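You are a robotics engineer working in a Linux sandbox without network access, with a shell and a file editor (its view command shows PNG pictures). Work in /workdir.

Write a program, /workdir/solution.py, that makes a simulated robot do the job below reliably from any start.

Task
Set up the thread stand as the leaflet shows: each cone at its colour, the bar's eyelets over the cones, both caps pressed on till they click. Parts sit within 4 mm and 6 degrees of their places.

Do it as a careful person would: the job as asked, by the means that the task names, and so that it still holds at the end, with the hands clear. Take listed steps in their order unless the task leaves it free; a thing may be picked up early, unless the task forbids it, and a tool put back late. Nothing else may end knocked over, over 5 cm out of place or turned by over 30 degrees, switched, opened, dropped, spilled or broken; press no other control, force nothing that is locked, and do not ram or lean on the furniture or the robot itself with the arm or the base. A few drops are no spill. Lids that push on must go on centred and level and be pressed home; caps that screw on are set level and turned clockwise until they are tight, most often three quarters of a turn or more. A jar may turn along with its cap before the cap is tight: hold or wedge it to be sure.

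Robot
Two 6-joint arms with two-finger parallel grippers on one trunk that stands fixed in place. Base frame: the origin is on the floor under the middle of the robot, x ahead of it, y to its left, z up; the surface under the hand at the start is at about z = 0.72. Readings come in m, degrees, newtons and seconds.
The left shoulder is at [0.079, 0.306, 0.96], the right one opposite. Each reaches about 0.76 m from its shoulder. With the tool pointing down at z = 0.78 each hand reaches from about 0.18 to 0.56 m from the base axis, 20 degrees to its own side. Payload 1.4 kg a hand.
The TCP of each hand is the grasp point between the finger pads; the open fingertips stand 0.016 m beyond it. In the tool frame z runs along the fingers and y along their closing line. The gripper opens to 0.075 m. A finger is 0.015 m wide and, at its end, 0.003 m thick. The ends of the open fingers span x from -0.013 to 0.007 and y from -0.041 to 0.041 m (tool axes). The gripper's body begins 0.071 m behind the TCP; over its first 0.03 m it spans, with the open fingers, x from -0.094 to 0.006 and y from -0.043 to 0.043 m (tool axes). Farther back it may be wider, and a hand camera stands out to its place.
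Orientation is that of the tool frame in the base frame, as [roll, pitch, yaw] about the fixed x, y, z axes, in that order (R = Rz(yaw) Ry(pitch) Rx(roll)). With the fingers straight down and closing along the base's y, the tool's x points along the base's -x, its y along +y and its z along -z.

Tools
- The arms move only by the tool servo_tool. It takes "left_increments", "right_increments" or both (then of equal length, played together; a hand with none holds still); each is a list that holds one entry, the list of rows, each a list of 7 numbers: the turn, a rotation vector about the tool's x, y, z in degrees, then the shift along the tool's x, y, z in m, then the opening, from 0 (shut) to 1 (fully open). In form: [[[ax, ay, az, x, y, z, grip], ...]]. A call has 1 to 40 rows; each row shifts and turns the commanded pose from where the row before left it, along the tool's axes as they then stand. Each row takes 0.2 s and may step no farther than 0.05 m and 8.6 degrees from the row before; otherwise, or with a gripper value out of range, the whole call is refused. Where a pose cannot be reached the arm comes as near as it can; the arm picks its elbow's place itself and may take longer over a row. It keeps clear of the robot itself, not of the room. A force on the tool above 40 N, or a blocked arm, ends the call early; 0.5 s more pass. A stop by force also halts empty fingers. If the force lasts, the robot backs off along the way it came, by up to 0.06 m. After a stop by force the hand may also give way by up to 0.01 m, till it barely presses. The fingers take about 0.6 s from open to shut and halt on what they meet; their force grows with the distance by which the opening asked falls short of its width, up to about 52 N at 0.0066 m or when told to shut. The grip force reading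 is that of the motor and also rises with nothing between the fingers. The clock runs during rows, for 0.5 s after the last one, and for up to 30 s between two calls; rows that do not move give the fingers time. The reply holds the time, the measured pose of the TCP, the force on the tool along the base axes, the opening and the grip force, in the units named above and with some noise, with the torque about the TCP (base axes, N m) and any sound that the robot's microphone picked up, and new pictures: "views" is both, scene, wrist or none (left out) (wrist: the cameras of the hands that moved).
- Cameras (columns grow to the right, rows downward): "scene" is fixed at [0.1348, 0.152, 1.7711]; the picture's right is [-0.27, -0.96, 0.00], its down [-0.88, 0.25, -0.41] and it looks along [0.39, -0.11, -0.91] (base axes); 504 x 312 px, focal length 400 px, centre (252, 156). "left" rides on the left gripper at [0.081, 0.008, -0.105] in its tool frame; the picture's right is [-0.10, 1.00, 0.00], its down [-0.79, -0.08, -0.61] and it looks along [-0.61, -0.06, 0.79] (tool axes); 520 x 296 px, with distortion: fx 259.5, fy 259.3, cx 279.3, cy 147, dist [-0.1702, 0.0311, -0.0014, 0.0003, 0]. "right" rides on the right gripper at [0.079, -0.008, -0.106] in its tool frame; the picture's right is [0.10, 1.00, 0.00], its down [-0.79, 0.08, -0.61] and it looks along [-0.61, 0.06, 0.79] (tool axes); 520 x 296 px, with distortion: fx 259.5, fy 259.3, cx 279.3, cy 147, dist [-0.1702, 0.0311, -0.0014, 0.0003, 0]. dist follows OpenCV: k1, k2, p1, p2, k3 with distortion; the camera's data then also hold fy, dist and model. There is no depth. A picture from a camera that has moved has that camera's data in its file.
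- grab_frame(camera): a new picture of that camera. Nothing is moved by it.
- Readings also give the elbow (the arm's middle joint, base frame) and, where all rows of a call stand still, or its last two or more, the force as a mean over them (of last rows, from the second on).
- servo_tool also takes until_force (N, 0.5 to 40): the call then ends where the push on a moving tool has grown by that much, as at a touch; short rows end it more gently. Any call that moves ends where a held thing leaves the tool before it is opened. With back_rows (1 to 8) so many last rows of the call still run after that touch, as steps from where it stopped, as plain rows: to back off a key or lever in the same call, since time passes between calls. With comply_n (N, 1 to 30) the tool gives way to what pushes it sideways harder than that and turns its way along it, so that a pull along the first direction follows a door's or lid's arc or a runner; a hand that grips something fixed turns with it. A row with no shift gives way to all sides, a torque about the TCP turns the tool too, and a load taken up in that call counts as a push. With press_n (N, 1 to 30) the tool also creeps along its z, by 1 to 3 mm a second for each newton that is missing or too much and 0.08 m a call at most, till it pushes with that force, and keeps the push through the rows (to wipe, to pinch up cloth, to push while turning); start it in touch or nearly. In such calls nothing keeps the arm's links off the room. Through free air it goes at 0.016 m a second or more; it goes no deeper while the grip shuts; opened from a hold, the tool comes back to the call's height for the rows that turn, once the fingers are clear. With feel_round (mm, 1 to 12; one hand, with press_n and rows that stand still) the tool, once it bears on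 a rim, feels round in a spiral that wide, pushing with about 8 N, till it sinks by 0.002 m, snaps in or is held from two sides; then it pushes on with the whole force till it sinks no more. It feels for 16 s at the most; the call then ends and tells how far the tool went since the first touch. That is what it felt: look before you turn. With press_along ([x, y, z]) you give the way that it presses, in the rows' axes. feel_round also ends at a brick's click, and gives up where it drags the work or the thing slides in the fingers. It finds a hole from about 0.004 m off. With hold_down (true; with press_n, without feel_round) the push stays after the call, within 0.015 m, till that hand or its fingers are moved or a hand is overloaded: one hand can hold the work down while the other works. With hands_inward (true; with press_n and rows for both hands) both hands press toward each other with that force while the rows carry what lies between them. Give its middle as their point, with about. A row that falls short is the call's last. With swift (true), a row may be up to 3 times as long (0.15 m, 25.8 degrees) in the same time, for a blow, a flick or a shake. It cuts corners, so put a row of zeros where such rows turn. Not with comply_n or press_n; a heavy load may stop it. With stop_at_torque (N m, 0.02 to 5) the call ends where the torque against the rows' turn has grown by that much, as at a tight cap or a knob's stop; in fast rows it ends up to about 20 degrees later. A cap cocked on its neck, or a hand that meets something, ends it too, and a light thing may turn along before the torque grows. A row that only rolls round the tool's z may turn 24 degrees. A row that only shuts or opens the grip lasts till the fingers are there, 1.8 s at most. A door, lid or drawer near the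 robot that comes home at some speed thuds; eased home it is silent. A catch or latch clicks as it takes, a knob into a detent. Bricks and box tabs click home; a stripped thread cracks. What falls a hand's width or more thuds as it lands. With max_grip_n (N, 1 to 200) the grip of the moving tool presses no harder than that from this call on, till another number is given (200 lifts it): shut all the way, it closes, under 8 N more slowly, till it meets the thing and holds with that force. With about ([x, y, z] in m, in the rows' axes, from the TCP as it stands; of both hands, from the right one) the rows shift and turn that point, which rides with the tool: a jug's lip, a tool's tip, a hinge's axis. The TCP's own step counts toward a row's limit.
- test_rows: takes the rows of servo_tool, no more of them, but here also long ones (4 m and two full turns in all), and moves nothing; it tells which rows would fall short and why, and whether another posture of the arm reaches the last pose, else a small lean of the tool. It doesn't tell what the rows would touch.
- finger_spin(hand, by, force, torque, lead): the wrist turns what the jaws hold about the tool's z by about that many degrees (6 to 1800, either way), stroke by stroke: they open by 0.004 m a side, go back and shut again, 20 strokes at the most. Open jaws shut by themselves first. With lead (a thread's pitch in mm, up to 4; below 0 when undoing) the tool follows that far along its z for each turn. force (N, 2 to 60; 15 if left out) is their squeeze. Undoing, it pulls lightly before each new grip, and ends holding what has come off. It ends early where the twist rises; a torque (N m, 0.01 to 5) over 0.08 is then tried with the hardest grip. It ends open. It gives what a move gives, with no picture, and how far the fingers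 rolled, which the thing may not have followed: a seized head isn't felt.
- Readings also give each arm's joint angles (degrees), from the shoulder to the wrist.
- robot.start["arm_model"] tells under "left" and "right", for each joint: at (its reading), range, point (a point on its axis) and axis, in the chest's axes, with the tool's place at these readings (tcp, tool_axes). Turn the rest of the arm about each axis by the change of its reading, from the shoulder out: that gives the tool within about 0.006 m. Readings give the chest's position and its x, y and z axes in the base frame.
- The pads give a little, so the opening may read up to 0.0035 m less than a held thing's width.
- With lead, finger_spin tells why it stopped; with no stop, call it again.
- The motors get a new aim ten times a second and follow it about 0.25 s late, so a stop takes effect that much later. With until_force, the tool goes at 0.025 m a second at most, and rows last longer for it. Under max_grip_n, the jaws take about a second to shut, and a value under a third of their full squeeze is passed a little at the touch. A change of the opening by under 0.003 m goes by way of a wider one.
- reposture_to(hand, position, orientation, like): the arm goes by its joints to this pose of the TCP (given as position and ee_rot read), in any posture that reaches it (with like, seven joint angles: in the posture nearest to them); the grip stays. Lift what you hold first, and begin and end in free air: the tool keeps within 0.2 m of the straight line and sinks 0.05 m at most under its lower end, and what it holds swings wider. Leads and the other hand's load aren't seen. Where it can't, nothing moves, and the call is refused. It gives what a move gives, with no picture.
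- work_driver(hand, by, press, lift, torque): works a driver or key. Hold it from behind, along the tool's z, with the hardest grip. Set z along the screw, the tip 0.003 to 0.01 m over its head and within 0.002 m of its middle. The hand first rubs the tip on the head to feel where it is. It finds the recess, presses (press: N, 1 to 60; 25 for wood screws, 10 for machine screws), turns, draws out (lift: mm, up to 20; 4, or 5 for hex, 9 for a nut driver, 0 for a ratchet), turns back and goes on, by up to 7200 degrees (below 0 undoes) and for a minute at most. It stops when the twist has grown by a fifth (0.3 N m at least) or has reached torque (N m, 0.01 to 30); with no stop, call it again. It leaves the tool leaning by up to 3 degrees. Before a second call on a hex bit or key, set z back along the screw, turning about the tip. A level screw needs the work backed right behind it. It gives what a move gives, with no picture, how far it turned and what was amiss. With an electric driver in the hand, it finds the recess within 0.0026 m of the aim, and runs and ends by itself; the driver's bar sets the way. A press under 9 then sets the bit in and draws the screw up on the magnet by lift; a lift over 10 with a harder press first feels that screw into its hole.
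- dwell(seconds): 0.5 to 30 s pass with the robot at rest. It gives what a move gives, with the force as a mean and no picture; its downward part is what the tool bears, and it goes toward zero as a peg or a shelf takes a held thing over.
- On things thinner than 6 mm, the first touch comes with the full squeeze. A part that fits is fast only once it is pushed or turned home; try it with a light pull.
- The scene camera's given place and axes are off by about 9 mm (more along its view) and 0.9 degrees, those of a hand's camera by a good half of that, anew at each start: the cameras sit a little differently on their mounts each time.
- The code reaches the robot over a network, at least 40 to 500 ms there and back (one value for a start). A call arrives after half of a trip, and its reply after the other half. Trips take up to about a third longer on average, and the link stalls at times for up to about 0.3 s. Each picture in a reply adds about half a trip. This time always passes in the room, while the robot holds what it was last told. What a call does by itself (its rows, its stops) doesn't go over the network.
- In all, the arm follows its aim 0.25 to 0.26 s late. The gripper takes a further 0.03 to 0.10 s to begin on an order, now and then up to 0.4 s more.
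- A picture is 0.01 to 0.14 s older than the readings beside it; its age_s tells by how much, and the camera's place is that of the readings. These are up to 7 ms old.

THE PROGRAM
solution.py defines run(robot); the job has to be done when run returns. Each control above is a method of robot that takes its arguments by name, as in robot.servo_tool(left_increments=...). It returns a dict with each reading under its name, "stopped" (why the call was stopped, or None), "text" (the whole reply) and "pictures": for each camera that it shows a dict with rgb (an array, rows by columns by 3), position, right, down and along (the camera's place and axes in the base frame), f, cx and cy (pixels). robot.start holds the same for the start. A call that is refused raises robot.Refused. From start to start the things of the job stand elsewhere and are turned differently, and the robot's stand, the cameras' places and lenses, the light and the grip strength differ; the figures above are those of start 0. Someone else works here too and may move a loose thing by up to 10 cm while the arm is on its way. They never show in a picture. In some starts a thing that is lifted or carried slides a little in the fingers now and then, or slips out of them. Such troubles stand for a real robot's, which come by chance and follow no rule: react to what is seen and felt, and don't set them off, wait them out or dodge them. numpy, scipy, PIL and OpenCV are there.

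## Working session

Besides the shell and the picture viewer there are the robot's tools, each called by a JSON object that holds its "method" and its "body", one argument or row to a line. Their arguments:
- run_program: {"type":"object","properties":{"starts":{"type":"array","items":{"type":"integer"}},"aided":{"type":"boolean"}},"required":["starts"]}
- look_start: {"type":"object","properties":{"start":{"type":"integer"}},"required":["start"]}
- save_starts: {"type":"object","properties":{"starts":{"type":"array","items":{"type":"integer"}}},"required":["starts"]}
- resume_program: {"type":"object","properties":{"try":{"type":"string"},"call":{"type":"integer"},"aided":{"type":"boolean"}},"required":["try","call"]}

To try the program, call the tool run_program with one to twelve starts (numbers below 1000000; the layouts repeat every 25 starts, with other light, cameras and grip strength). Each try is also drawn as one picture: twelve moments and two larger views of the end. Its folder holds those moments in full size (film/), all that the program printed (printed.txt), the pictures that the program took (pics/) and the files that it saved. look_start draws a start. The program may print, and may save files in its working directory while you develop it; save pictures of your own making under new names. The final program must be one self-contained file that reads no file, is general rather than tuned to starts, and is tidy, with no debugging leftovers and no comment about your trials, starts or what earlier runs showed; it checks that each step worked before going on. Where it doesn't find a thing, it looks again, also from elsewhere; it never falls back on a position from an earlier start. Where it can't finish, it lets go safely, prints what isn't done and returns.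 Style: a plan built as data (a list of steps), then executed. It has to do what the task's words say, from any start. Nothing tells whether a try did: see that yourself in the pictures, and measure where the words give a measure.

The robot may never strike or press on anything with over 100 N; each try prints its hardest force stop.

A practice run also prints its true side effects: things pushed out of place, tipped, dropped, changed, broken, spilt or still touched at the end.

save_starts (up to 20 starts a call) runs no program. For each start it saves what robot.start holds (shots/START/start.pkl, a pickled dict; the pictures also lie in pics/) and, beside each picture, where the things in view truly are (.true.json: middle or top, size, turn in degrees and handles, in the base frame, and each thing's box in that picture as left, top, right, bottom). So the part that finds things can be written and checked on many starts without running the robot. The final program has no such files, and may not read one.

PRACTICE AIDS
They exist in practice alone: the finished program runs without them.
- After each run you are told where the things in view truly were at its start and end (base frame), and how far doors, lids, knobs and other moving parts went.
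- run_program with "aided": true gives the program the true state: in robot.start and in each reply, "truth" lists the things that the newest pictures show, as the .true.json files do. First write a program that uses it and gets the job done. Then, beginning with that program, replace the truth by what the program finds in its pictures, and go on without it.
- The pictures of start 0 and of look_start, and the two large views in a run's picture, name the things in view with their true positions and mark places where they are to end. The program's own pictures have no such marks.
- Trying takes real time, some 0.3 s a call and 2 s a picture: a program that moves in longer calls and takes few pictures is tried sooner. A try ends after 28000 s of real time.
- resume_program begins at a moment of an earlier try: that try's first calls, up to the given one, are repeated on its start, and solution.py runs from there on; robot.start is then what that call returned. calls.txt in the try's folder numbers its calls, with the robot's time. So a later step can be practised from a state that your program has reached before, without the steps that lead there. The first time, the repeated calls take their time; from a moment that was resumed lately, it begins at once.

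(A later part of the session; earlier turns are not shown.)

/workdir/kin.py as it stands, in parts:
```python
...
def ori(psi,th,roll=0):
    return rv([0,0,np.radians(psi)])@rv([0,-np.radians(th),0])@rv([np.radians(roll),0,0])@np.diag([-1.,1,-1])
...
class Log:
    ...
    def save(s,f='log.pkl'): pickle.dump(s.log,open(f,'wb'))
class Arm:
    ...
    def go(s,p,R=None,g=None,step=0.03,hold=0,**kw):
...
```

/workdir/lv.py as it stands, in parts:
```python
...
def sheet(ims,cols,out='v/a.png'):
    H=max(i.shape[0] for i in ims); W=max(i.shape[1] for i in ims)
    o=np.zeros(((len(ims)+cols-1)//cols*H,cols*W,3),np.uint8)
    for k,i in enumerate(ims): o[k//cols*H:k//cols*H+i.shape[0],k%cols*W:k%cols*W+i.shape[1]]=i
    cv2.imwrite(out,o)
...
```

View /workdir/start0/pics/000_scene.png

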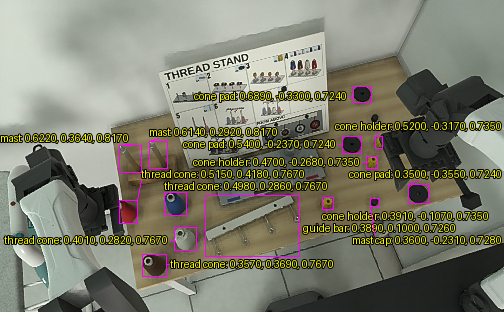

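```bash
cd /workdir && cat lv.py tab.py cal3.py solution.py && python -c "
import pickle
L=pickle.load(open('runs/004_start14/log.pkl','rb'))
for i,(n,k,r) in enumerate(L):
    print(i,n,list(r.get('pictures',{})), r.get('left_position'), r.get('left_ee_rot'), r.get('right_position'), r.get('right_ee_rot'))
print(L[0][2].keys())
print(L[1][2]['text'])
for t in L[0][2]['truth']: print(t)
"
```

```text
import sys, cv2, numpy as np, pickle
# lv.py run scale cols idx[:cam][@x0,y0,x1,y1] ... (crop in raw pixel coords; hand pictures shown turned upright)
def sheet(ims,cols,out='v/a.png'):
    H=max(i.shape[0] for i in ims); W=max(i.shape[1] for i in ims)
    o=np.zeros(((len(ims)+cols-1)//cols*H,cols*W,3),np.uint8)
    for k,i in enumerate(ims): o[k//cols*H:k//cols*H+i.shape[0],k%cols*W:k%cols*W+i.shape[1]]=i
    cv2.imwrite(out,o)
if __name__=='__main__':
    import glob
    L=pickle.load(open(glob.glob(f'runs/{sys.argv[1]}*/log.pkl')[0],'rb')); s=float(sys.argv[2]); ims=[]
    for a in sys.argv[4:]:
        crop=None
        if '@' in a: a,c=a.split('@'); crop=list(map(int,c.split(',')))
        i,*cam=a.split(':')
        for c,p in L[int(i)][2].get('pictures',{}).items():
            if cam and c!=cam[0]: continue
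            im=p['rgb'][...,::-1]
            if crop: im=im[crop[1]:crop[3],crop[0]:crop[2]]
            if c!='scene': im=im[::-1,::-1]
            im=cv2.resize(im,None,fx=s,fy=s,interpolation=cv2.INTER_CUBIC)
            cv2.putText(im,f'{i} {c}',(3,14),0,0.5,(0,255,255),1); ims.append(im)
    sheet(ims,int(sys.argv[3]))
import json,pickle,glob,numpy as np
for s in range(25):
    th={}
    for f in glob.glob(f'shots/{s}/pics/*.true.json'):
        for t in json.load(open(f))['things']:
            th[(t['name'],tuple(t['centre']))]=t
    d=pickle.load(open(f'shots/{s}/start.pkl','rb'))
    print('==',s,'L',d['left_position'],'R',d['right_position'],'cam',d['pictures']['scene']['position'],d['pictures']['scene']['f'], d['chest position'])
    names=sorted(set(k[0] for k in th))
    for n in names:
        print('  ',n,[ (t['centre'][0],t['centre'][1])+((t['yaw'],) if n in('guide bar','mast') else ()) for k,t in th.items() if k[0]==n], set((tuple(t['size']),t['foot_top_z'][0]) for k,t in th.items() if k[0]==n) if s<2 or n=='guide bar' else '')
from vis import *; import pickle
from kin import pose,Kin,joints
np.set_printoptions(suppress=True,linewidth=170,precision=2)
D=pickle.load(open('cal2.pkl','rb')); B=frame((.5072,.0698,.72)); U=np.array([1e3,1e3,1e3,57.3,57.3,57.3])
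def rows(run,h):
    ds=[d for d in D if d['run']==run and d['h']==h]; k=Kin(ds[0]['start'],h); out=[]
    for d in ds:
        Tt=B@inv(d['T'])@d['Tct']; p,R=pose(d['r'],h); q=joints(d['r'],h); qc,_=k.ik(*d['r']['cmd'],q)
        e=np.r_[Tt[:3,3]-p,lg(Tt[:3,:3]@R.T)]; _,_,A,P=k.fk(q,True); J=np.r_[np.cross(A,p-P).T,A.T]
        M=adj(frame(B[:3,3]-p)); Cv=M@np.linalg.inv(d['H'])@M.T*0.6**2
        W=np.zeros((6,6)); W[:3,:3]=W[3:,3:]=R
        mass=[(P[1]+P[2])/2,(P[2]+P[3])/2,P[4],p-0.1*R[:,2]]; ms=[1.3,1.0,.6,.7]
        tau=np.array([sum(m*np.cross(c-P[j],[0,0,-9.81])@A[j] for l,c,m in zip((1,2,3,5),mass,ms) if l>=j) for j in range(6)])
        out.append(dict(e=e,J=J,C=Cv,q=q,lag=qc-q,tau=tau,base=adj(frame(P[0]-p)),tool=W,A=A,P=P,p=p,R=R))
    return out
F=dict(off=lambda o:(o['J'],[.05]*6), base=lambda o:(o['base'],[.01]*3+[.02]*3), tool=lambda o:(o['tool'],[.003]*3+[.02]*3),
 sag=lambda o:(o['J'][:,1:]*o['tau'][1:],[.01]*5), gain=lambda o:(o['J']*(o['q']-[.5,.5,1.5,.5,1.5,0]),[.05]*6), lag=lambda o:(o['J']*np.tanh(o['lag']/.003),[.005]*6),
 link=lambda o:(np.r_[np.array([(o['P'][2]-o['P'][1])/.264,(o['P'][3]-o['P'][2])/.252]).T,np.zeros((3,2))],[.005]*2),
 xyz=lambda o:(o['base'][:,:3],[.01]*3))
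if __name__=='__main__':
  for run in ('005_start14','005_start39'):
   for h in ('right','left'):
    R=rows(run,h); print(run,h,'meas sd',np.mean([np.sqrt(np.diag(o['C'])) for o in R],0)*U,'raw',np.mean([o['e'] for o in R],0)*U)
    for ks in ('off xyz','tool xyz','off base tool','off xyz sag','off xyz gain','off xyz lag','off xyz sag lag','off base tool sag gain lag link'):
        ks=ks.split(); Js=[np.concatenate([F[k](o)[0] for k in ks],1) for o in R]; pr=np.concatenate([F[k](R[0])[1] for k in ks])
        Ws=[np.linalg.inv(o['C']+np.diag([.0003]*3+[.001]*3)**2) for o in R]
        x=np.linalg.solve(sum(J.T@W@J for J,W in zip(Js,Ws))+np.diag(pr**-2),sum(J.T@W@o['e'] for J,W,o in zip(Js,Ws,R)))
        r=np.array([o['e']-J@x for J,o in zip(Js,R)]); print('  ',' '.join(ks).ljust(32),r.std(0)*U, x[:6]*57.3 if ks[0]=='off' else x[:6]*U,x[6:9]*1e3 if ks[1]=='xyz' else '',x[9:]*57.3 if ks[1]=='xyz' and len(ks)==3 else '')
import sys,os
sys.path.insert(0,'/workdir')
from kin import *
np.set_printoptions(suppress=True,linewidth=170,precision=2)
LAG=np.radians([.22,.9,.4,.4,.6,.45]); ALT=LAG*[1,1,-1,1,1,1]
def run(robot):
    robot=Log(robot); f=open('out.txt','w'); h='right'; a=Arm(robot,h); k=a.k; rng=np.random.default_rng(0)
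    sys.stdout=f
    def play(qs,g=1,**kw):
        rows=[]
        if np.linalg.norm(k.fk(qs[0])[0]-a.p)>.02: qs=[(qs[0]+k.ik(a.p,a.R,qs[0])[0])/2]+qs
        for q in qs:
            p,R=k.fk(q); rows.append([*np.degrees(lg(a.R.T@R)),*(a.R.T@(p-a.p)),g]); a.p,a.R=p,R
        r=robot.servo_tool(right_increments=[[[float(x) for x in w] for w in rows]],**kw); r['cmd']=(a.p,a.R); r['qs']=qs
        return k.ik(*pose(r,h),joints(r,h))[0],r
    def rep(tag,q,qt): print(tag,'mm',(k.fk(q)[0]-k.fk(qt)[0])*1000,'deg',np.degrees(q-qt))
    try:
        for p,th in [((.47,-0.02,.86),25),((.5,.1,.86),40),((.55,.05,.96),45),((.5,-.25,.8),25)]:
            p=np.array(p); R=ori(k.az(p),th); qt,e=k.ik(p,R); qu,_=k.ik(p+[0,0,.01],R,qt); dn=qt-qu; print('pose',p,e,np.degrees(qt),np.degrees(dn))
            for m in 'ABCD':
                a.go(p+rng.normal(0,.01,3)+[0,0,.03],R)
                if m=='A':
                    s=np.sign(dn); s[[0,4,5]]=1; back=s*np.maximum(np.abs(dn),np.radians([.5,.6,.6,.8,.6,.6])); off=s*LAG
                    for it in range(4):
                        q,_=play([qt-back-s*LAG]*2+[qt+off-back*u for u in (1,.6,.3,.1,0,0)]); rep('RA',q,qt); off=off+0.8*(qt-q)
                if m=='B':
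                    off=np.zeros(6)
                    for it in range(4):
                        q,_=play([qt+off+ALT*u for u in (2,-2,1.9,-1.8,1.7,-1.6,1.4,-1.2,1,-.8,.5,0)]); rep('RB',q,qt); off=off+0.8*(qt-q)
                if m=='C':
                    qc=qt.copy(); q,_=play([qc,qc]); rep('RC0',q,qt)
                    for it in range(5):
                        e=qt-q; qc=np.where(np.abs(e)>np.radians(.1),qt+np.sign(e)*np.maximum(LAG,np.sign(e)*(qc-q)),qc); q,_=play([qc,qc]); rep('RC',q,qt)
                if m=='D':
                    off=np.zeros(6)
                    for it in range(4):
                        q,_=play([qt+off+ALT*u for u in (2,2,-2,-2,1.6,1.6,-1.3,-1.3,1,1,-.7,-.7,0)]); rep('RD',q,qt); off=off+0.8*(qt-q)
            for i in range(1,7):
                qd=qt+dn*.2*i; q,_=play([qd+off+np.where(np.abs(dn)>.001,np.sign(dn),0)*LAG]); rep('Rdown',q,qd)
        p=np.array([.44,-.31,.78]); R=ori(0,30); a.go(p,R,g=0)
        for z in np.arange(.745,.70,-.004):
            qc,_=k.ik(np.array([.44,-.31,z]),R,q); q,r=play([qc,qc,qc],0); print('Rpress',round(z,3),pose(r,h)[0]*1000,np.degrees(qc-q),r['right_wrist_force'],r['right_ft_torque'],r['stopped'])
            if r['stopped']: break
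        a.go((.44,-.31,.85)); a.go((.58,-.24,.85),ori(25,62),views='wrist')
        for z in np.arange(.81,.735,-.005):
            r=a.go((.58,-.24,z),hold=2)
            if pose(r,h)[0][2]-z>.02: break
        robot.grab_frame(camera='scene')
        a.go((.58,-.24,.85))
    finally:
        robot.save(); f.close(); sys.stdout=sys.__stdout__
0 start ['scene', 'right', 'left'] [0.3631, 0.4686, 0.9511] [179.4, 0.7, -179.7] [0.3087, -0.2457, 1.031] [179.2, 0.5, -179.9]
1 servo_tool [] [0.3632, 0.4685, 0.9511] [179.4, 0.7, -179.8] [0.3088, -0.2458, 1.031] [179.2, 0.5, -179.9]
2 servo_tool [] [0.3632, 0.4685, 0.9511] [179.4, 0.7, -179.8] [0.3088, -0.2458, 1.031] [179.2, 0.5, -179.9]
3 servo_tool ['right'] [0.3631, 0.4686, 0.9511] [179.4, 0.7, -179.7] [0.4158, -0.2014, 0.8832] [179.7, -0.1, -165.3]
4 servo_tool ['right'] [0.3632, 0.4685, 0.9511] [179.4, 0.7, -179.7] [0.4234, -0.1976, 0.8073] [179.6, 1.0, -165.2]
5 servo_tool ['right'] [0.3632, 0.4685, 0.9511] [179.4, 0.7, -179.8] [0.4479, -0.1969, 0.7754] [179.6, 19.2, -165.7]
6 servo_tool ['right'] [0.3632, 0.4685, 0.9511] [179.4, 0.7, -179.7] [0.4512, -0.0514, 0.8819] [179.5, 20.6, -148.1]
7 servo_tool ['right'] [0.3632, 0.4685, 0.9511] [179.4, 0.7, -179.8] [0.4724, 0.0004, 0.8654] [179.7, 21.0, -144.4]
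8 servo_tool ['right'] [0.3632, 0.4685, 0.9511] [179.4, 0.7, -179.8] [0.4967, 0.0006, 0.8264] [179.6, 28.2, -146.1]
9 servo_tool ['right'] [0.3632, 0.4685, 0.9511] [179.4, 0.7, -179.8] [0.5031, 0.0504, 0.8489] [179.7, 31.3, -142.2]
10 servo_tool ['right'] [0.3632, 0.4685, 0.9511] [179.4, 0.7, -179.8] [0.5007, 0.0489, 0.8341] [179.7, 43.9, -142.3]
11 servo_tool ['right'] [0.3632, 0.4685, 0.9511] [179.4, 0.7, -179.8] [0.4822, 0.0999, 0.8627] [179.6, 30.7, -137.0]
12 servo_tool ['right'] [0.3632, 0.4685, 0.9511] [179.4, 0.7, -179.8] [0.4196, 0.0476, 0.8311] [179.7, 19.1, -136.3]
13 servo_tool ['right'] [0.3631, 0.4686, 0.9511] [179.4, 0.7, -179.7] [0.3617, 0.0501, 0.8033] [179.6, 0.8, -130.9]
14 servo_tool ['right'] [0.3632, 0.4685, 0.9511] [179.4, 0.7, -179.7] [0.4504, -0.0017, 0.9151] [-179.9, 44.0, -142.6]
15 servo_tool ['right'] [0.3632, 0.4685, 0.9511] [179.4, 0.7, -179.7] [0.5462, -0.0001, 0.9537] [-179.8, 54.9, -148.2]
16 servo_tool ['right'] [0.3633, 0.4683, 0.9511] [179.4, 0.7, -179.8] [0.3631, -0.2456, 0.9441] [179.6, 0.1, -170.6]
17 servo_tool ['left'] [0.4145, 0.3219, 0.9219] [-179.9, -0.1, -177.1] [0.3631, -0.246, 0.9441] [179.7, 0.1, -170.7]
18 servo_tool ['left'] [0.4488, 0.3014, 0.8761] [-179.9, 19.1, -179.9] [0.363, -0.246, 0.9441] [179.7, 0.1, -170.7]
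19 servo_tool ['left'] [0.5188, 0.3481, 0.9143] [180.0, 43.8, -174.1] [0.363, -0.2461, 0.9441] [179.7, 0.1, -170.7]
20 servo_tool ['left'] [0.5747, 0.3681, 0.9195] [180.0, 54.6, -172.6] [0.3628, -0.2463, 0.9438] [179.7, 0.1, -170.7]
21 servo_tool ['left'] [0.449, 0.1056, 0.9231] [179.0, 20.7, 152.7] [0.3628, -0.2464, 0.9438] [179.7, 0.1, -170.7]
22 servo_tool ['left'] [0.4666, 0.056, 0.8636] [179.5, 19.7, 148.7] [0.3627, -0.2464, 0.9438] [179.7, 0.1, -170.7]
23 servo_tool ['left'] [0.4986, 0.0473, 0.8337] [179.9, 39.3, 150.0] [0.3627, -0.2465, 0.9439] [179.7, 0.1, -170.7]
dict_keys(['stopped', 'text', 'time', 'left_position', 'left_ee_rot', 'left_wrist_force', 'left_ft_torque', 'left_opening', 'left_gripper_force', 'left_joint angles', 'left_elbow', 'right_position', 'right_ee_rot', 'right_wrist_force', 'right_ft_torque', 'right_opening', 'right_gripper_force', 'right_joint angles', 'right_elbow', 'chest position', 'chest axes', 'truth', 'pictures', 'arm_model'])
time: 1.4
left_position: [0.3632, 0.4685, 0.9511]
left_ee_rot: [179.4, 0.7, -179.8]
left_wrist_force: [-0.1, 0.1, -0.7]
left_mean force: [0.07, -0.1, -0.08]
left_ft_torque: [-0.01, -0.02, -0.03]
left_opening: 0.0748
left_gripper_force: 0.0
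left_joint angles: [-25.8, 24.6, 0.0, 81.0, 73.5, 90.3, -25.6]
left_elbow: [0.1785, 0.3575, 1.2008]
right_position: [0.3088, -0.2458, 1.031]
right_ee_rot: [179.2, 0.5, -179.9]
right_wrist_force: [0.4, 0.1, -0.2]
right_mean force: [-0.08, -0.15, -0.2]
right_ft_torque: [-0.02, 0.01, -0.01]
right_opening: 0.075
right_gripper_force: 0.0
right_joint angles: [10.1, 6.0, 0.0, 86.5, 86.8, 89.3, 10.0]
right_elbow: [0.105, -0.2923, 1.2227]
right joints allow a turn about the tool's z of: [110.0, -130.0]
chest position: [0.0001, -0.0, 0.9602]
chest axes: [[1.0, 0.0, 0.0], [0.0, 1.0, 0.0], [0.0, 0.0, 1.0]]
{'name': 'cone pad', 'centre': [0.402, -0.125, 0.724], 'size': [0.052, 0.049, 0.008], 'yaw': 168.0, 'tilt': 0, 'foot_top_z': [0.72, 0.728]}
{'name': 'cone holder', 'centre': [0.627, -0.376, 0.735], 'size': [0.028, 0.028, 0.03], 'yaw': -96.0, 'tilt': 0, 'foot_top_z': [0.72, 0.75]}
{'name': 'thread cone', 'centre': [0.515, 0.282, 0.767], 'size': [0.051, 0.048, 0.094], 'yaw': -40.0, 'tilt': 0, 'foot_top_z': [0.72, 0.814]}
{'name': 'cone pad', 'centre': [0.367, -0.235, 0.724], 'size': [0.052, 0.049, 0.008], 'yaw': -33.0, 'tilt': 0, 'foot_top_z': [0.72, 0.728]}
{'name': 'cone holder', 'centre': [0.652, -0.182, 0.735], 'size': [0.028, 0.028, 0.03], 'yaw': -42.0, 'tilt': 0, 'foot_top_z': [0.72, 0.75]}
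{'name': 'thread cone', 'centre': [0.398, 0.414, 0.767], 'size': [0.051, 0.048, 0.094], 'yaw': 80.0, 'tilt': 0, 'foot_top_z': [0.72, 0.814]}
{'name': 'cone pad', 'centre': [0.498, -0.141, 0.724], 'size': [0.052, 0.049, 0.008], 'yaw': -74.0, 'tilt': 0, 'foot_top_z': [0.72, 0.728]}
{'name': 'cone holder', 'centre': [0.669, -0.29, 0.735], 'size': [0.028, 0.028, 0.03], 'yaw': 39.0, 'tilt': 0, 'foot_top_z': [0.72, 0.75]}
{'name': 'thread cone', 'centre': [0.414, 0.302, 0.767], 'size': [0.051, 0.048, 0.094], 'yaw': 35.0, 'tilt': 0, 'foot_top_z': [0.72, 0.814]}
{'name': 'cone pad', 'centre': [0.492, -0.223, 0.724], 'size': [0.052, 0.049, 0.008], 'yaw': 21.0, 'tilt': 0, 'foot_top_z': [0.72, 0.728]}
{'name': 'cone holder', 'centre': [0.515, -0.299, 0.735], 'size': [0.028, 0.028, 0.03], 'yaw': 18.0, 'tilt': 0, 'foot_top_z': [0.72, 0.75]}
{'name': 'thread cone', 'centre': [0.494, 0.403, 0.767], 'size': [0.051, 0.048, 0.094], 'yaw': 62.0, 'tilt': 0, 'foot_top_z': [0.72, 0.814]}
{'name': 'mast', 'centre': [0.668, 0.422, 0.817], 'size': [0.014, 0.014, 0.186], 'yaw': -18.0, 'tilt': 0, 'foot_top_z': [0.724, 0.91]}
{'name': 'mast', 'centre': [0.646, 0.353, 0.817], 'size': [0.014, 0.014, 0.186], 'yaw': -18.0, 'tilt': 0, 'foot_top_z': [0.724, 0.91]}
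{'name': 'guide bar', 'centre': [0.395, 0.052, 0.726], 'size': [0.25, 0.073, 0.012], 'yaw': -90.0, 'tilt': 0, 'foot_top_z': [0.72, 0.732]}
{'name': 'mast cap', 'centre': [0.397, -0.393, 0.728], 'size': [0.02, 0.02, 0.017], 'yaw': -73.0, 'tilt': 0, 'foot_top_z': [0.72, 0.737]}
```

```bash
cd /workdir && python lv.py 004 1.5 2 3 5 9 10 12 15 18 19
```

```text
(no output)
```

View /workdir/v/a.png

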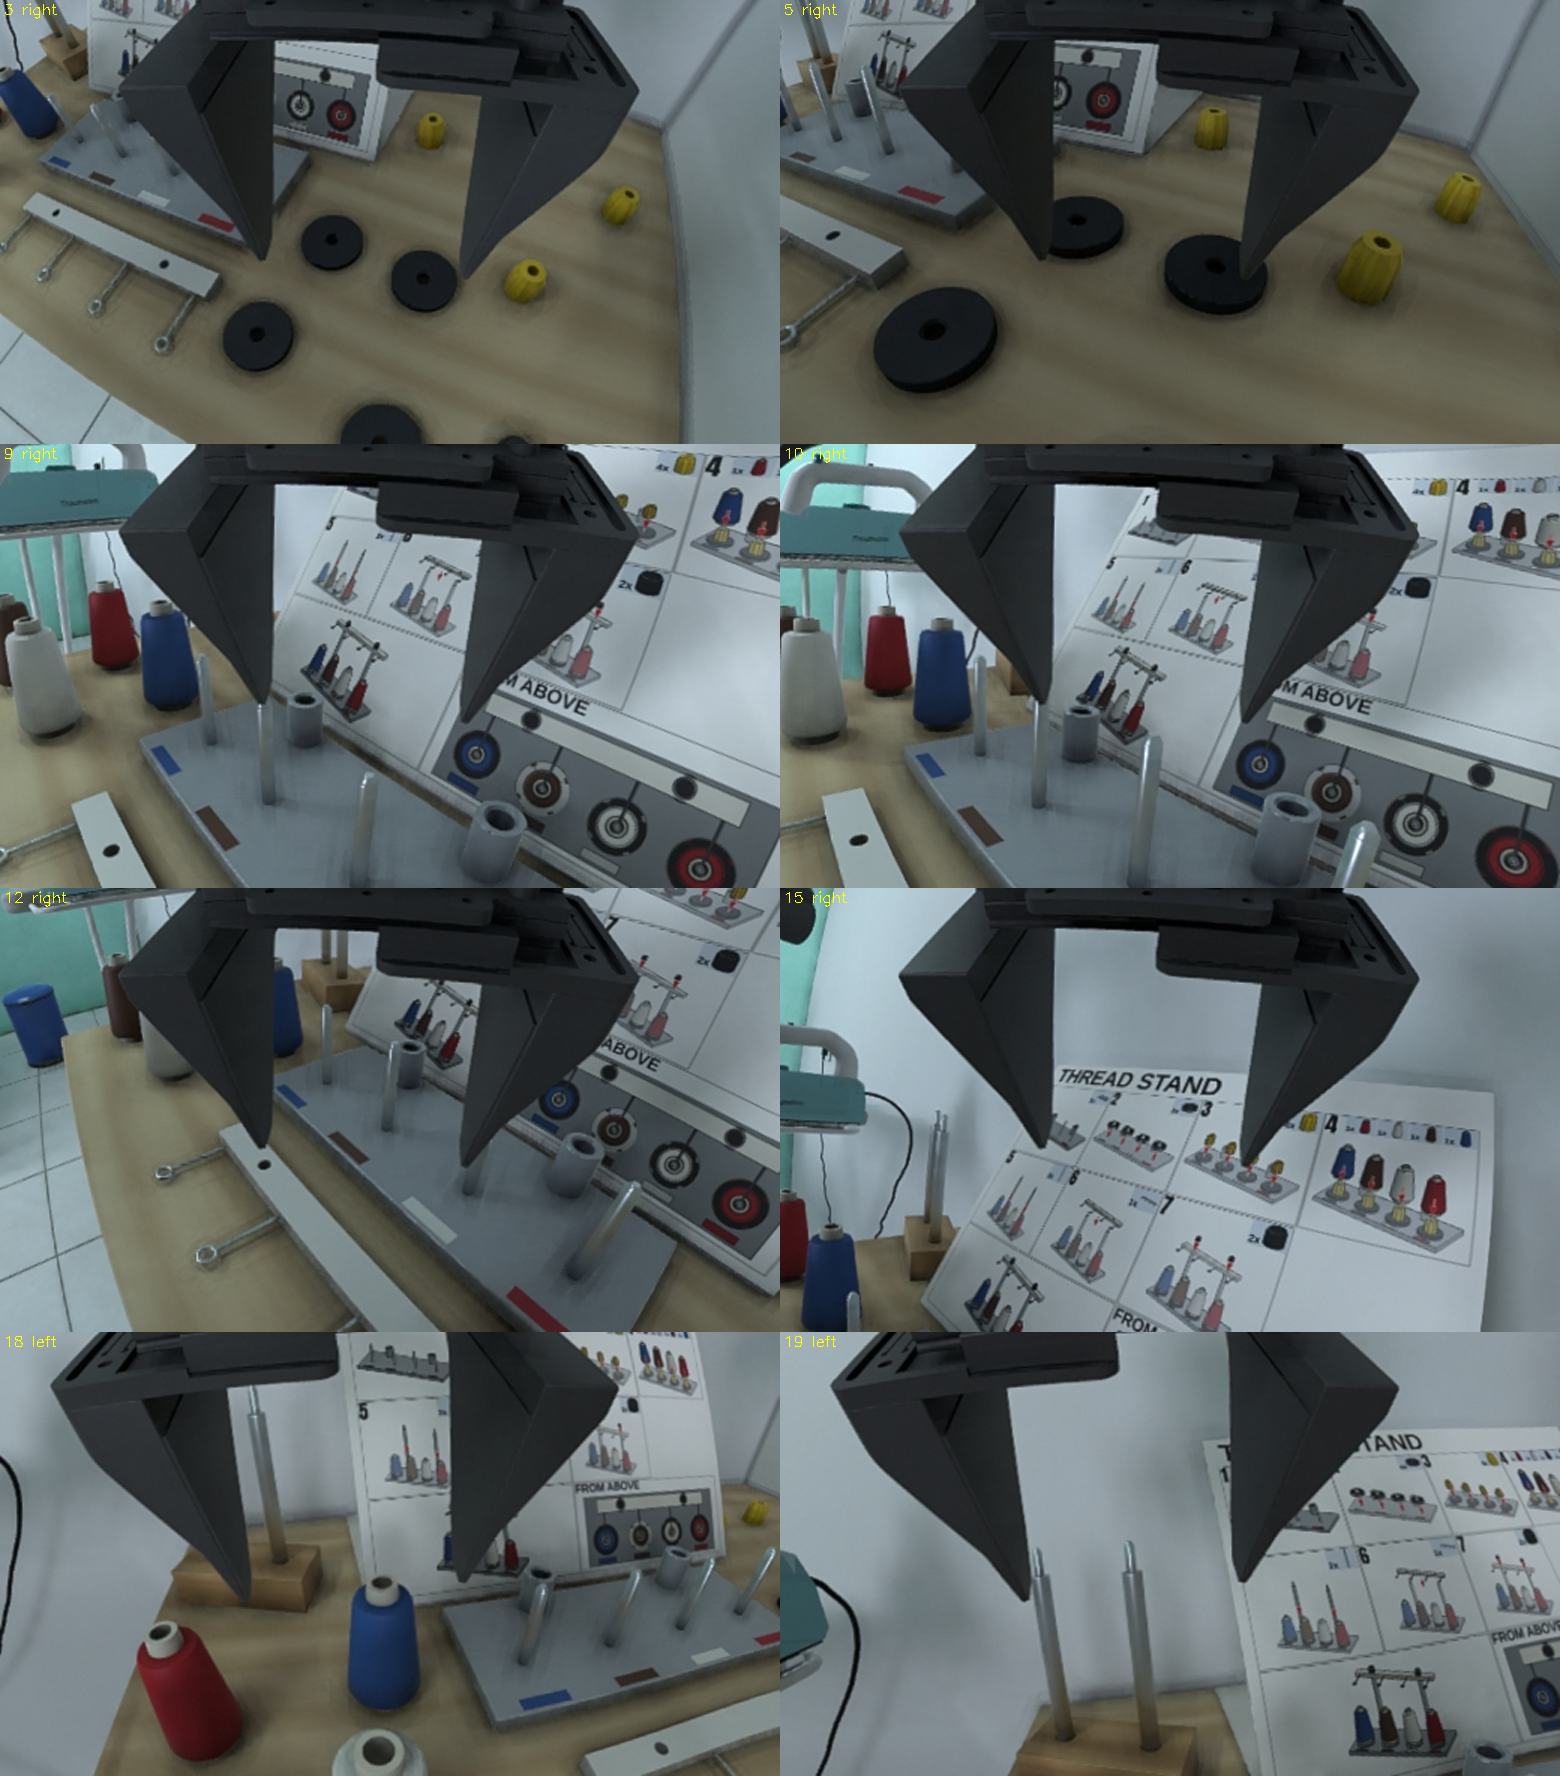

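```bash
cd /workdir && cat > solution.py <<'EOF'
import sys,os
sys.path.insert(0,'/workdir')
from kin import *
V={'right':[(.33,-.29,.97,0,-5),(.33,-.33,.94,-25,0),(.46,-.30,.92,0,10),(.36,-.13,.97,30,0),(.40,-.04,.93,25,5),(.28,-.33,.99,0,0)],
   'left':[(.31,.29,1.02,0,0),(.30,.33,.98,20,5),(.42,.30,.99,5,20),(.36,.15,.99,-25,0),(.40,.06,.95,-20,5),(.42,.15,.98,25,25)]}
def run(robot):
    robot=Log(robot); f=open('out.txt','w'); sys.stdout=f
    try:
        for h in V:
            a=Arm(robot,h)
            for x,y,z,psi,th in V[h]:
                a.go((x,y,z),ori(psi,th),hold=1,views='wrist')
    finally:
        robot.save(); f.close(); sys.stdout=sys.__stdout__
EOF
python -c "
import pickle,numpy as np
np.set_printoptions(suppress=True,linewidth=170,precision=4)
for s in (0,1,2):
    d=pickle.load(open(f'shots/{s}/start.pkl','rb'))
    for h in ('left','right')[:2 if s==0 else 1]:
        m=d['arm_model'][h]
        print(h); print(np.c_[m['at'],m['range'],m['point'],m['axis']]); print(m['tcp'],m['tool_axes'],d[h+'_position'])
print({k:v for k,v in d['pictures']['left'].items() if k!='rgb'})
from lv import *
sheet([pickle.load(open(f'shots/{s}/start.pkl','rb'))['pictures']['right']['rgb'][::-1,::-1,::-1][::2,::2] for s in range(25)],5)
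"
```

```text
left
[[ -18.73   -148.      173.        0.06      0.3      -0.0409    0.        0.       -1.    ]
 [  26.61    -88.      118.        0.0789    0.3064    0.       -0.3211    0.9471    0.    ]
 [   0.        0.        0.        0.0789    0.3064    0.        0.        0.        0.    ]
 [  78.91      2.      175.        0.1909    0.3444    0.236    -0.3211    0.9471    0.    ]
 [  74.12    -88.       88.        0.4297    0.4253    0.2283   -0.3211    0.9471    0.    ]
 [  90.95      2.      178.        0.4675    0.4382    0.1546    0.947     0.3211    0.0064]
 [ -18.53   -118.      118.        0.4302    0.4261    0.119    -0.0007   -0.0178    0.9998]]
[0.3863, 0.4283, -0.012] [[-1.0, -0.0036, -0.0008], [-0.0036, 0.9998, 0.0178], [0.0007, 0.0178, -0.9998]] [0.3862, 0.4283, 0.9479]
right
[[  12.32   -148.      173.        0.06     -0.3      -0.0409    0.        0.        1.    ]
 [   8.06    -88.      118.        0.0795   -0.2957    0.       -0.2134    0.977     0.    ]
 [   0.        0.        0.        0.0795   -0.2957    0.        0.        0.        0.    ]
 [  92.3       2.      175.        0.1157   -0.2878    0.2614   -0.2134    0.977     0.    ]
 [  79.01    -88.       88.        0.3617   -0.2341    0.2764   -0.2134    0.977     0.    ]
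 [  89.34      2.      178.        0.4011   -0.2255    0.2028   -0.9769   -0.2134   -0.0111]
 [  12.35   -118.      118.        0.3628   -0.2334    0.1671    0.0083    0.0136   -0.9999]]
[0.3199, -0.2316, 0.0357] [[-1.0, 0.0004, -0.0083], [0.0003, 0.9999, 0.0136], [0.0083, 0.0136, -0.9999]] [0.3198, -0.2317, 0.9958]
left
[[  50.77   -148.      173.        0.06      0.3      -0.0409    0.        0.       -1.    ]
 [  29.96    -88.      118.        0.0726    0.2845    0.        0.7747    0.6324    0.    ]
 [   0.        0.        0.        0.0726    0.2845    0.        0.        0.        0.    ]
 [  73.06      2.      175.        0.156     0.1824    0.2287    0.7747    0.6324    0.    ]
 [  76.22    -88.       88.        0.3155   -0.013     0.232     0.7747    0.6324    0.    ]
 [  90.58      2.      178.        0.3411   -0.0444    0.1585    0.6323   -0.7746    0.0134]
 [  50.44   -118.      118.        0.3167   -0.0139    0.1227   -0.0163    0.0039    0.9999]]
[0.2749, -0.0142, -0.009] [[-0.9999, 0.0057, -0.0164], [0.0058, 1.0, -0.0038], [0.0163, -0.0039, -0.9999]] [0.275, -0.0143, 0.9509]
left
[[  47.73   -148.      173.        0.06      0.3      -0.0409    0.        0.       -1.    ]
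 [  24.      -88.      118.        0.0734    0.2852    0.        0.74      0.6726    0.    ]
 [   0.        0.        0.        0.0734    0.2852    0.        0.        0.        0.    ]
 [  81.89      2.      175.        0.1456    0.2057    0.2412    0.74      0.6726    0.    ]
 [  73.24    -88.       88.        0.3152    0.0192    0.2318    0.74      0.6726    0.    ]
 [  90.58      2.      178.        0.3425   -0.0108    0.1584    0.6725   -0.7399    0.0152]
 [  47.43   -118.      118.        0.3166    0.0182    0.1225   -0.0177    0.0044    0.9998]]
[0.2749, 0.0179, -0.0092] [[-0.9998, 0.0052, -0.0177], [0.0053, 1.0, -0.0043], [0.0177, -0.0044, -0.9998]] [0.2749, 0.0179, 0.9507]
{'position': array([0.1926, 0.0275, 1.0562]), 'right': array([ 0.1031,  0.9947, -0.0029]), 'down': array([ 0.7759, -0.0786,  0.6259]), 'along': array([ 0.6224, -0.0669, -0.7799]), 'f': 259.5, 'cx': 279.3, 'cy': 147.0, 'fy': 259.3, 'dist': array([-0.1702,  0.0311, -0.0014,  0.0003,  0.    ]), 'model': 'radial', 'age_s': 0.022}
```

View /workdir/v/a.png

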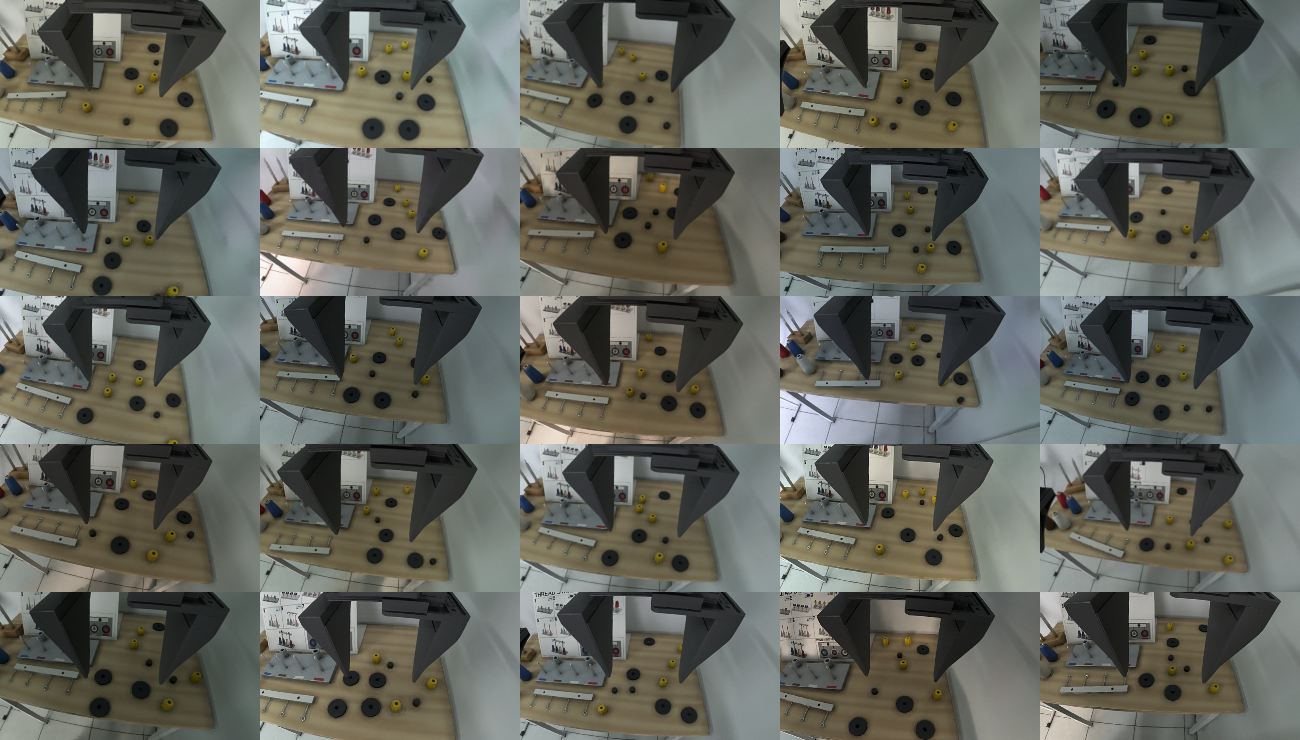

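{"method": "run_program", "body": {
  "starts": [0],
  "aided": true
}}

```text
start 0: the program ran to its end; ended at 27 s after 12 calls; force stops 0; side effects: none; picture: runs/008_start0/film.png
truly, at the start (base frame, m): cone pad middle [0.54, -0.237, 0.724], turned 31.0 degrees; cone holder middle [0.47, -0.268, 0.735], turned 163.0 degrees; thread cone middle [0.498, 0.286, 0.767], turned 118.0 degrees; cone pad middle [0.445, -0.421, 0.724], turned 57.0 degrees; cone holder middle [0.391, -0.107, 0.735], turned 99.0 degrees; thread cone middle [0.357, 0.369, 0.767], turned 132.0 degrees; cone pad middle [0.35, -0.355, 0.724], turned -176.0 degrees; cone holder middle [0.54, -0.43, 0.735], turned -156.0 degrees; thread cone middle [0.401, 0.282, 0.767], turned -85.0 degrees; cone pad middle [0.689, -0.33, 0.724], turned 105.0 degrees; cone holder middle [0.52, -0.317, 0.735], turned -89.0 degrees; thread cone middle [0.515, 0.418, 0.767], turned 159.0 degrees; mast middle [0.622, 0.364, 0.817], turned -7.0 degrees; mast middle [0.614, 0.292, 0.817], turned -7.0 degrees; guide bar middle [0.389, 0.1, 0.726], turned -82.0 degrees; mast cap middle [0.36, -0.231, 0.728], turned 17.0 degrees
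truly, at the end (base frame, m): cone pad middle [0.54, -0.237, 0.724], turned 31.0 degrees; cone holder middle [0.47, -0.268, 0.735], turned 163.0 degrees; thread cone middle [0.498, 0.286, 0.767], turned 118.0 degrees; cone pad middle [0.445, -0.421, 0.724], turned 57.0 degrees; cone holder middle [0.391, -0.107, 0.735], turned 99.0 degrees; thread cone middle [0.357, 0.369, 0.767], turned 132.0 degrees; cone pad middle [0.35, -0.355, 0.724], turned -176.0 degrees; cone holder middle [0.54, -0.43, 0.735], turned -156.0 degrees; thread cone middle [0.401, 0.282, 0.767], turned -85.0 degrees; cone pad middle [0.689, -0.33, 0.724], turned 105.0 degrees; cone holder middle [0.52, -0.317, 0.735], turned -89.0 degrees; thread cone middle [0.515, 0.418, 0.767], turned 159.0 degrees; mast middle [0.622, 0.364, 0.817], turned -7.0 degrees; mast middle [0.614, 0.292, 0.817], turned -7.0 degrees; guide bar middle [0.389, 0.1, 0.726], turned -82.0 degrees; mast cap middle [0.36, -0.231, 0.728], turned 17.0 degrees
truly, parts that move: iron heat dial turns from 0 (shut) to 270 (open) degrees: 0 at the start, 0 to 0 on the way, 0 at the end
```

```bash
cd /workdir && python tab.py | grep -E "guide" | awk '{print NR-1,$3,$4,$5}' | tr '\n' ';'; python lv.py 008 1 3 1 2 3 4 5 6 7 8 9 10 11 12
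```

```text
0 [(0.389, 0.1, -82.0)];1 [(0.343, 0.024, -91.0)];2 [(0.379, 0.012, -90.0)];3 [(0.335, 0.013, -89.0)];4 [(0.399, -0.005, -84.0)];5 [(0.346, 0.022, -95.0)];6 [(0.375, -0.035, -87.0)];7 [(0.389, 0.038, -84.0)];8 [(0.34, -0.12, -88.0)];9 [(0.444, 0.07, -90.0)];10 [(0.348, 0.041, -95.0)];11 [(0.392, -0.014, -86.0)];12 [(0.386, 0.011, -91.0)];13 [(0.437, 0.029, 95.0)];14 [(0.395, 0.052, -90.0)];15 [(0.394, 0.019, 89.0)];16 [(0.379, 0.036, 96.0)];17 [(0.396, 0.039, -97.0)];18 [(0.388, 0.035, -94.0)];19 [(0.43, 0.011, 79.0)];20 [(0.401, 0.025, -91.0)];21 [(0.376, 0.025, -89.0)];22 [(0.344, 0.02, -90.0)];23 [(0.339, 0.007, -96.0)];24 [(0.396, -0.039, 95.0)];
```

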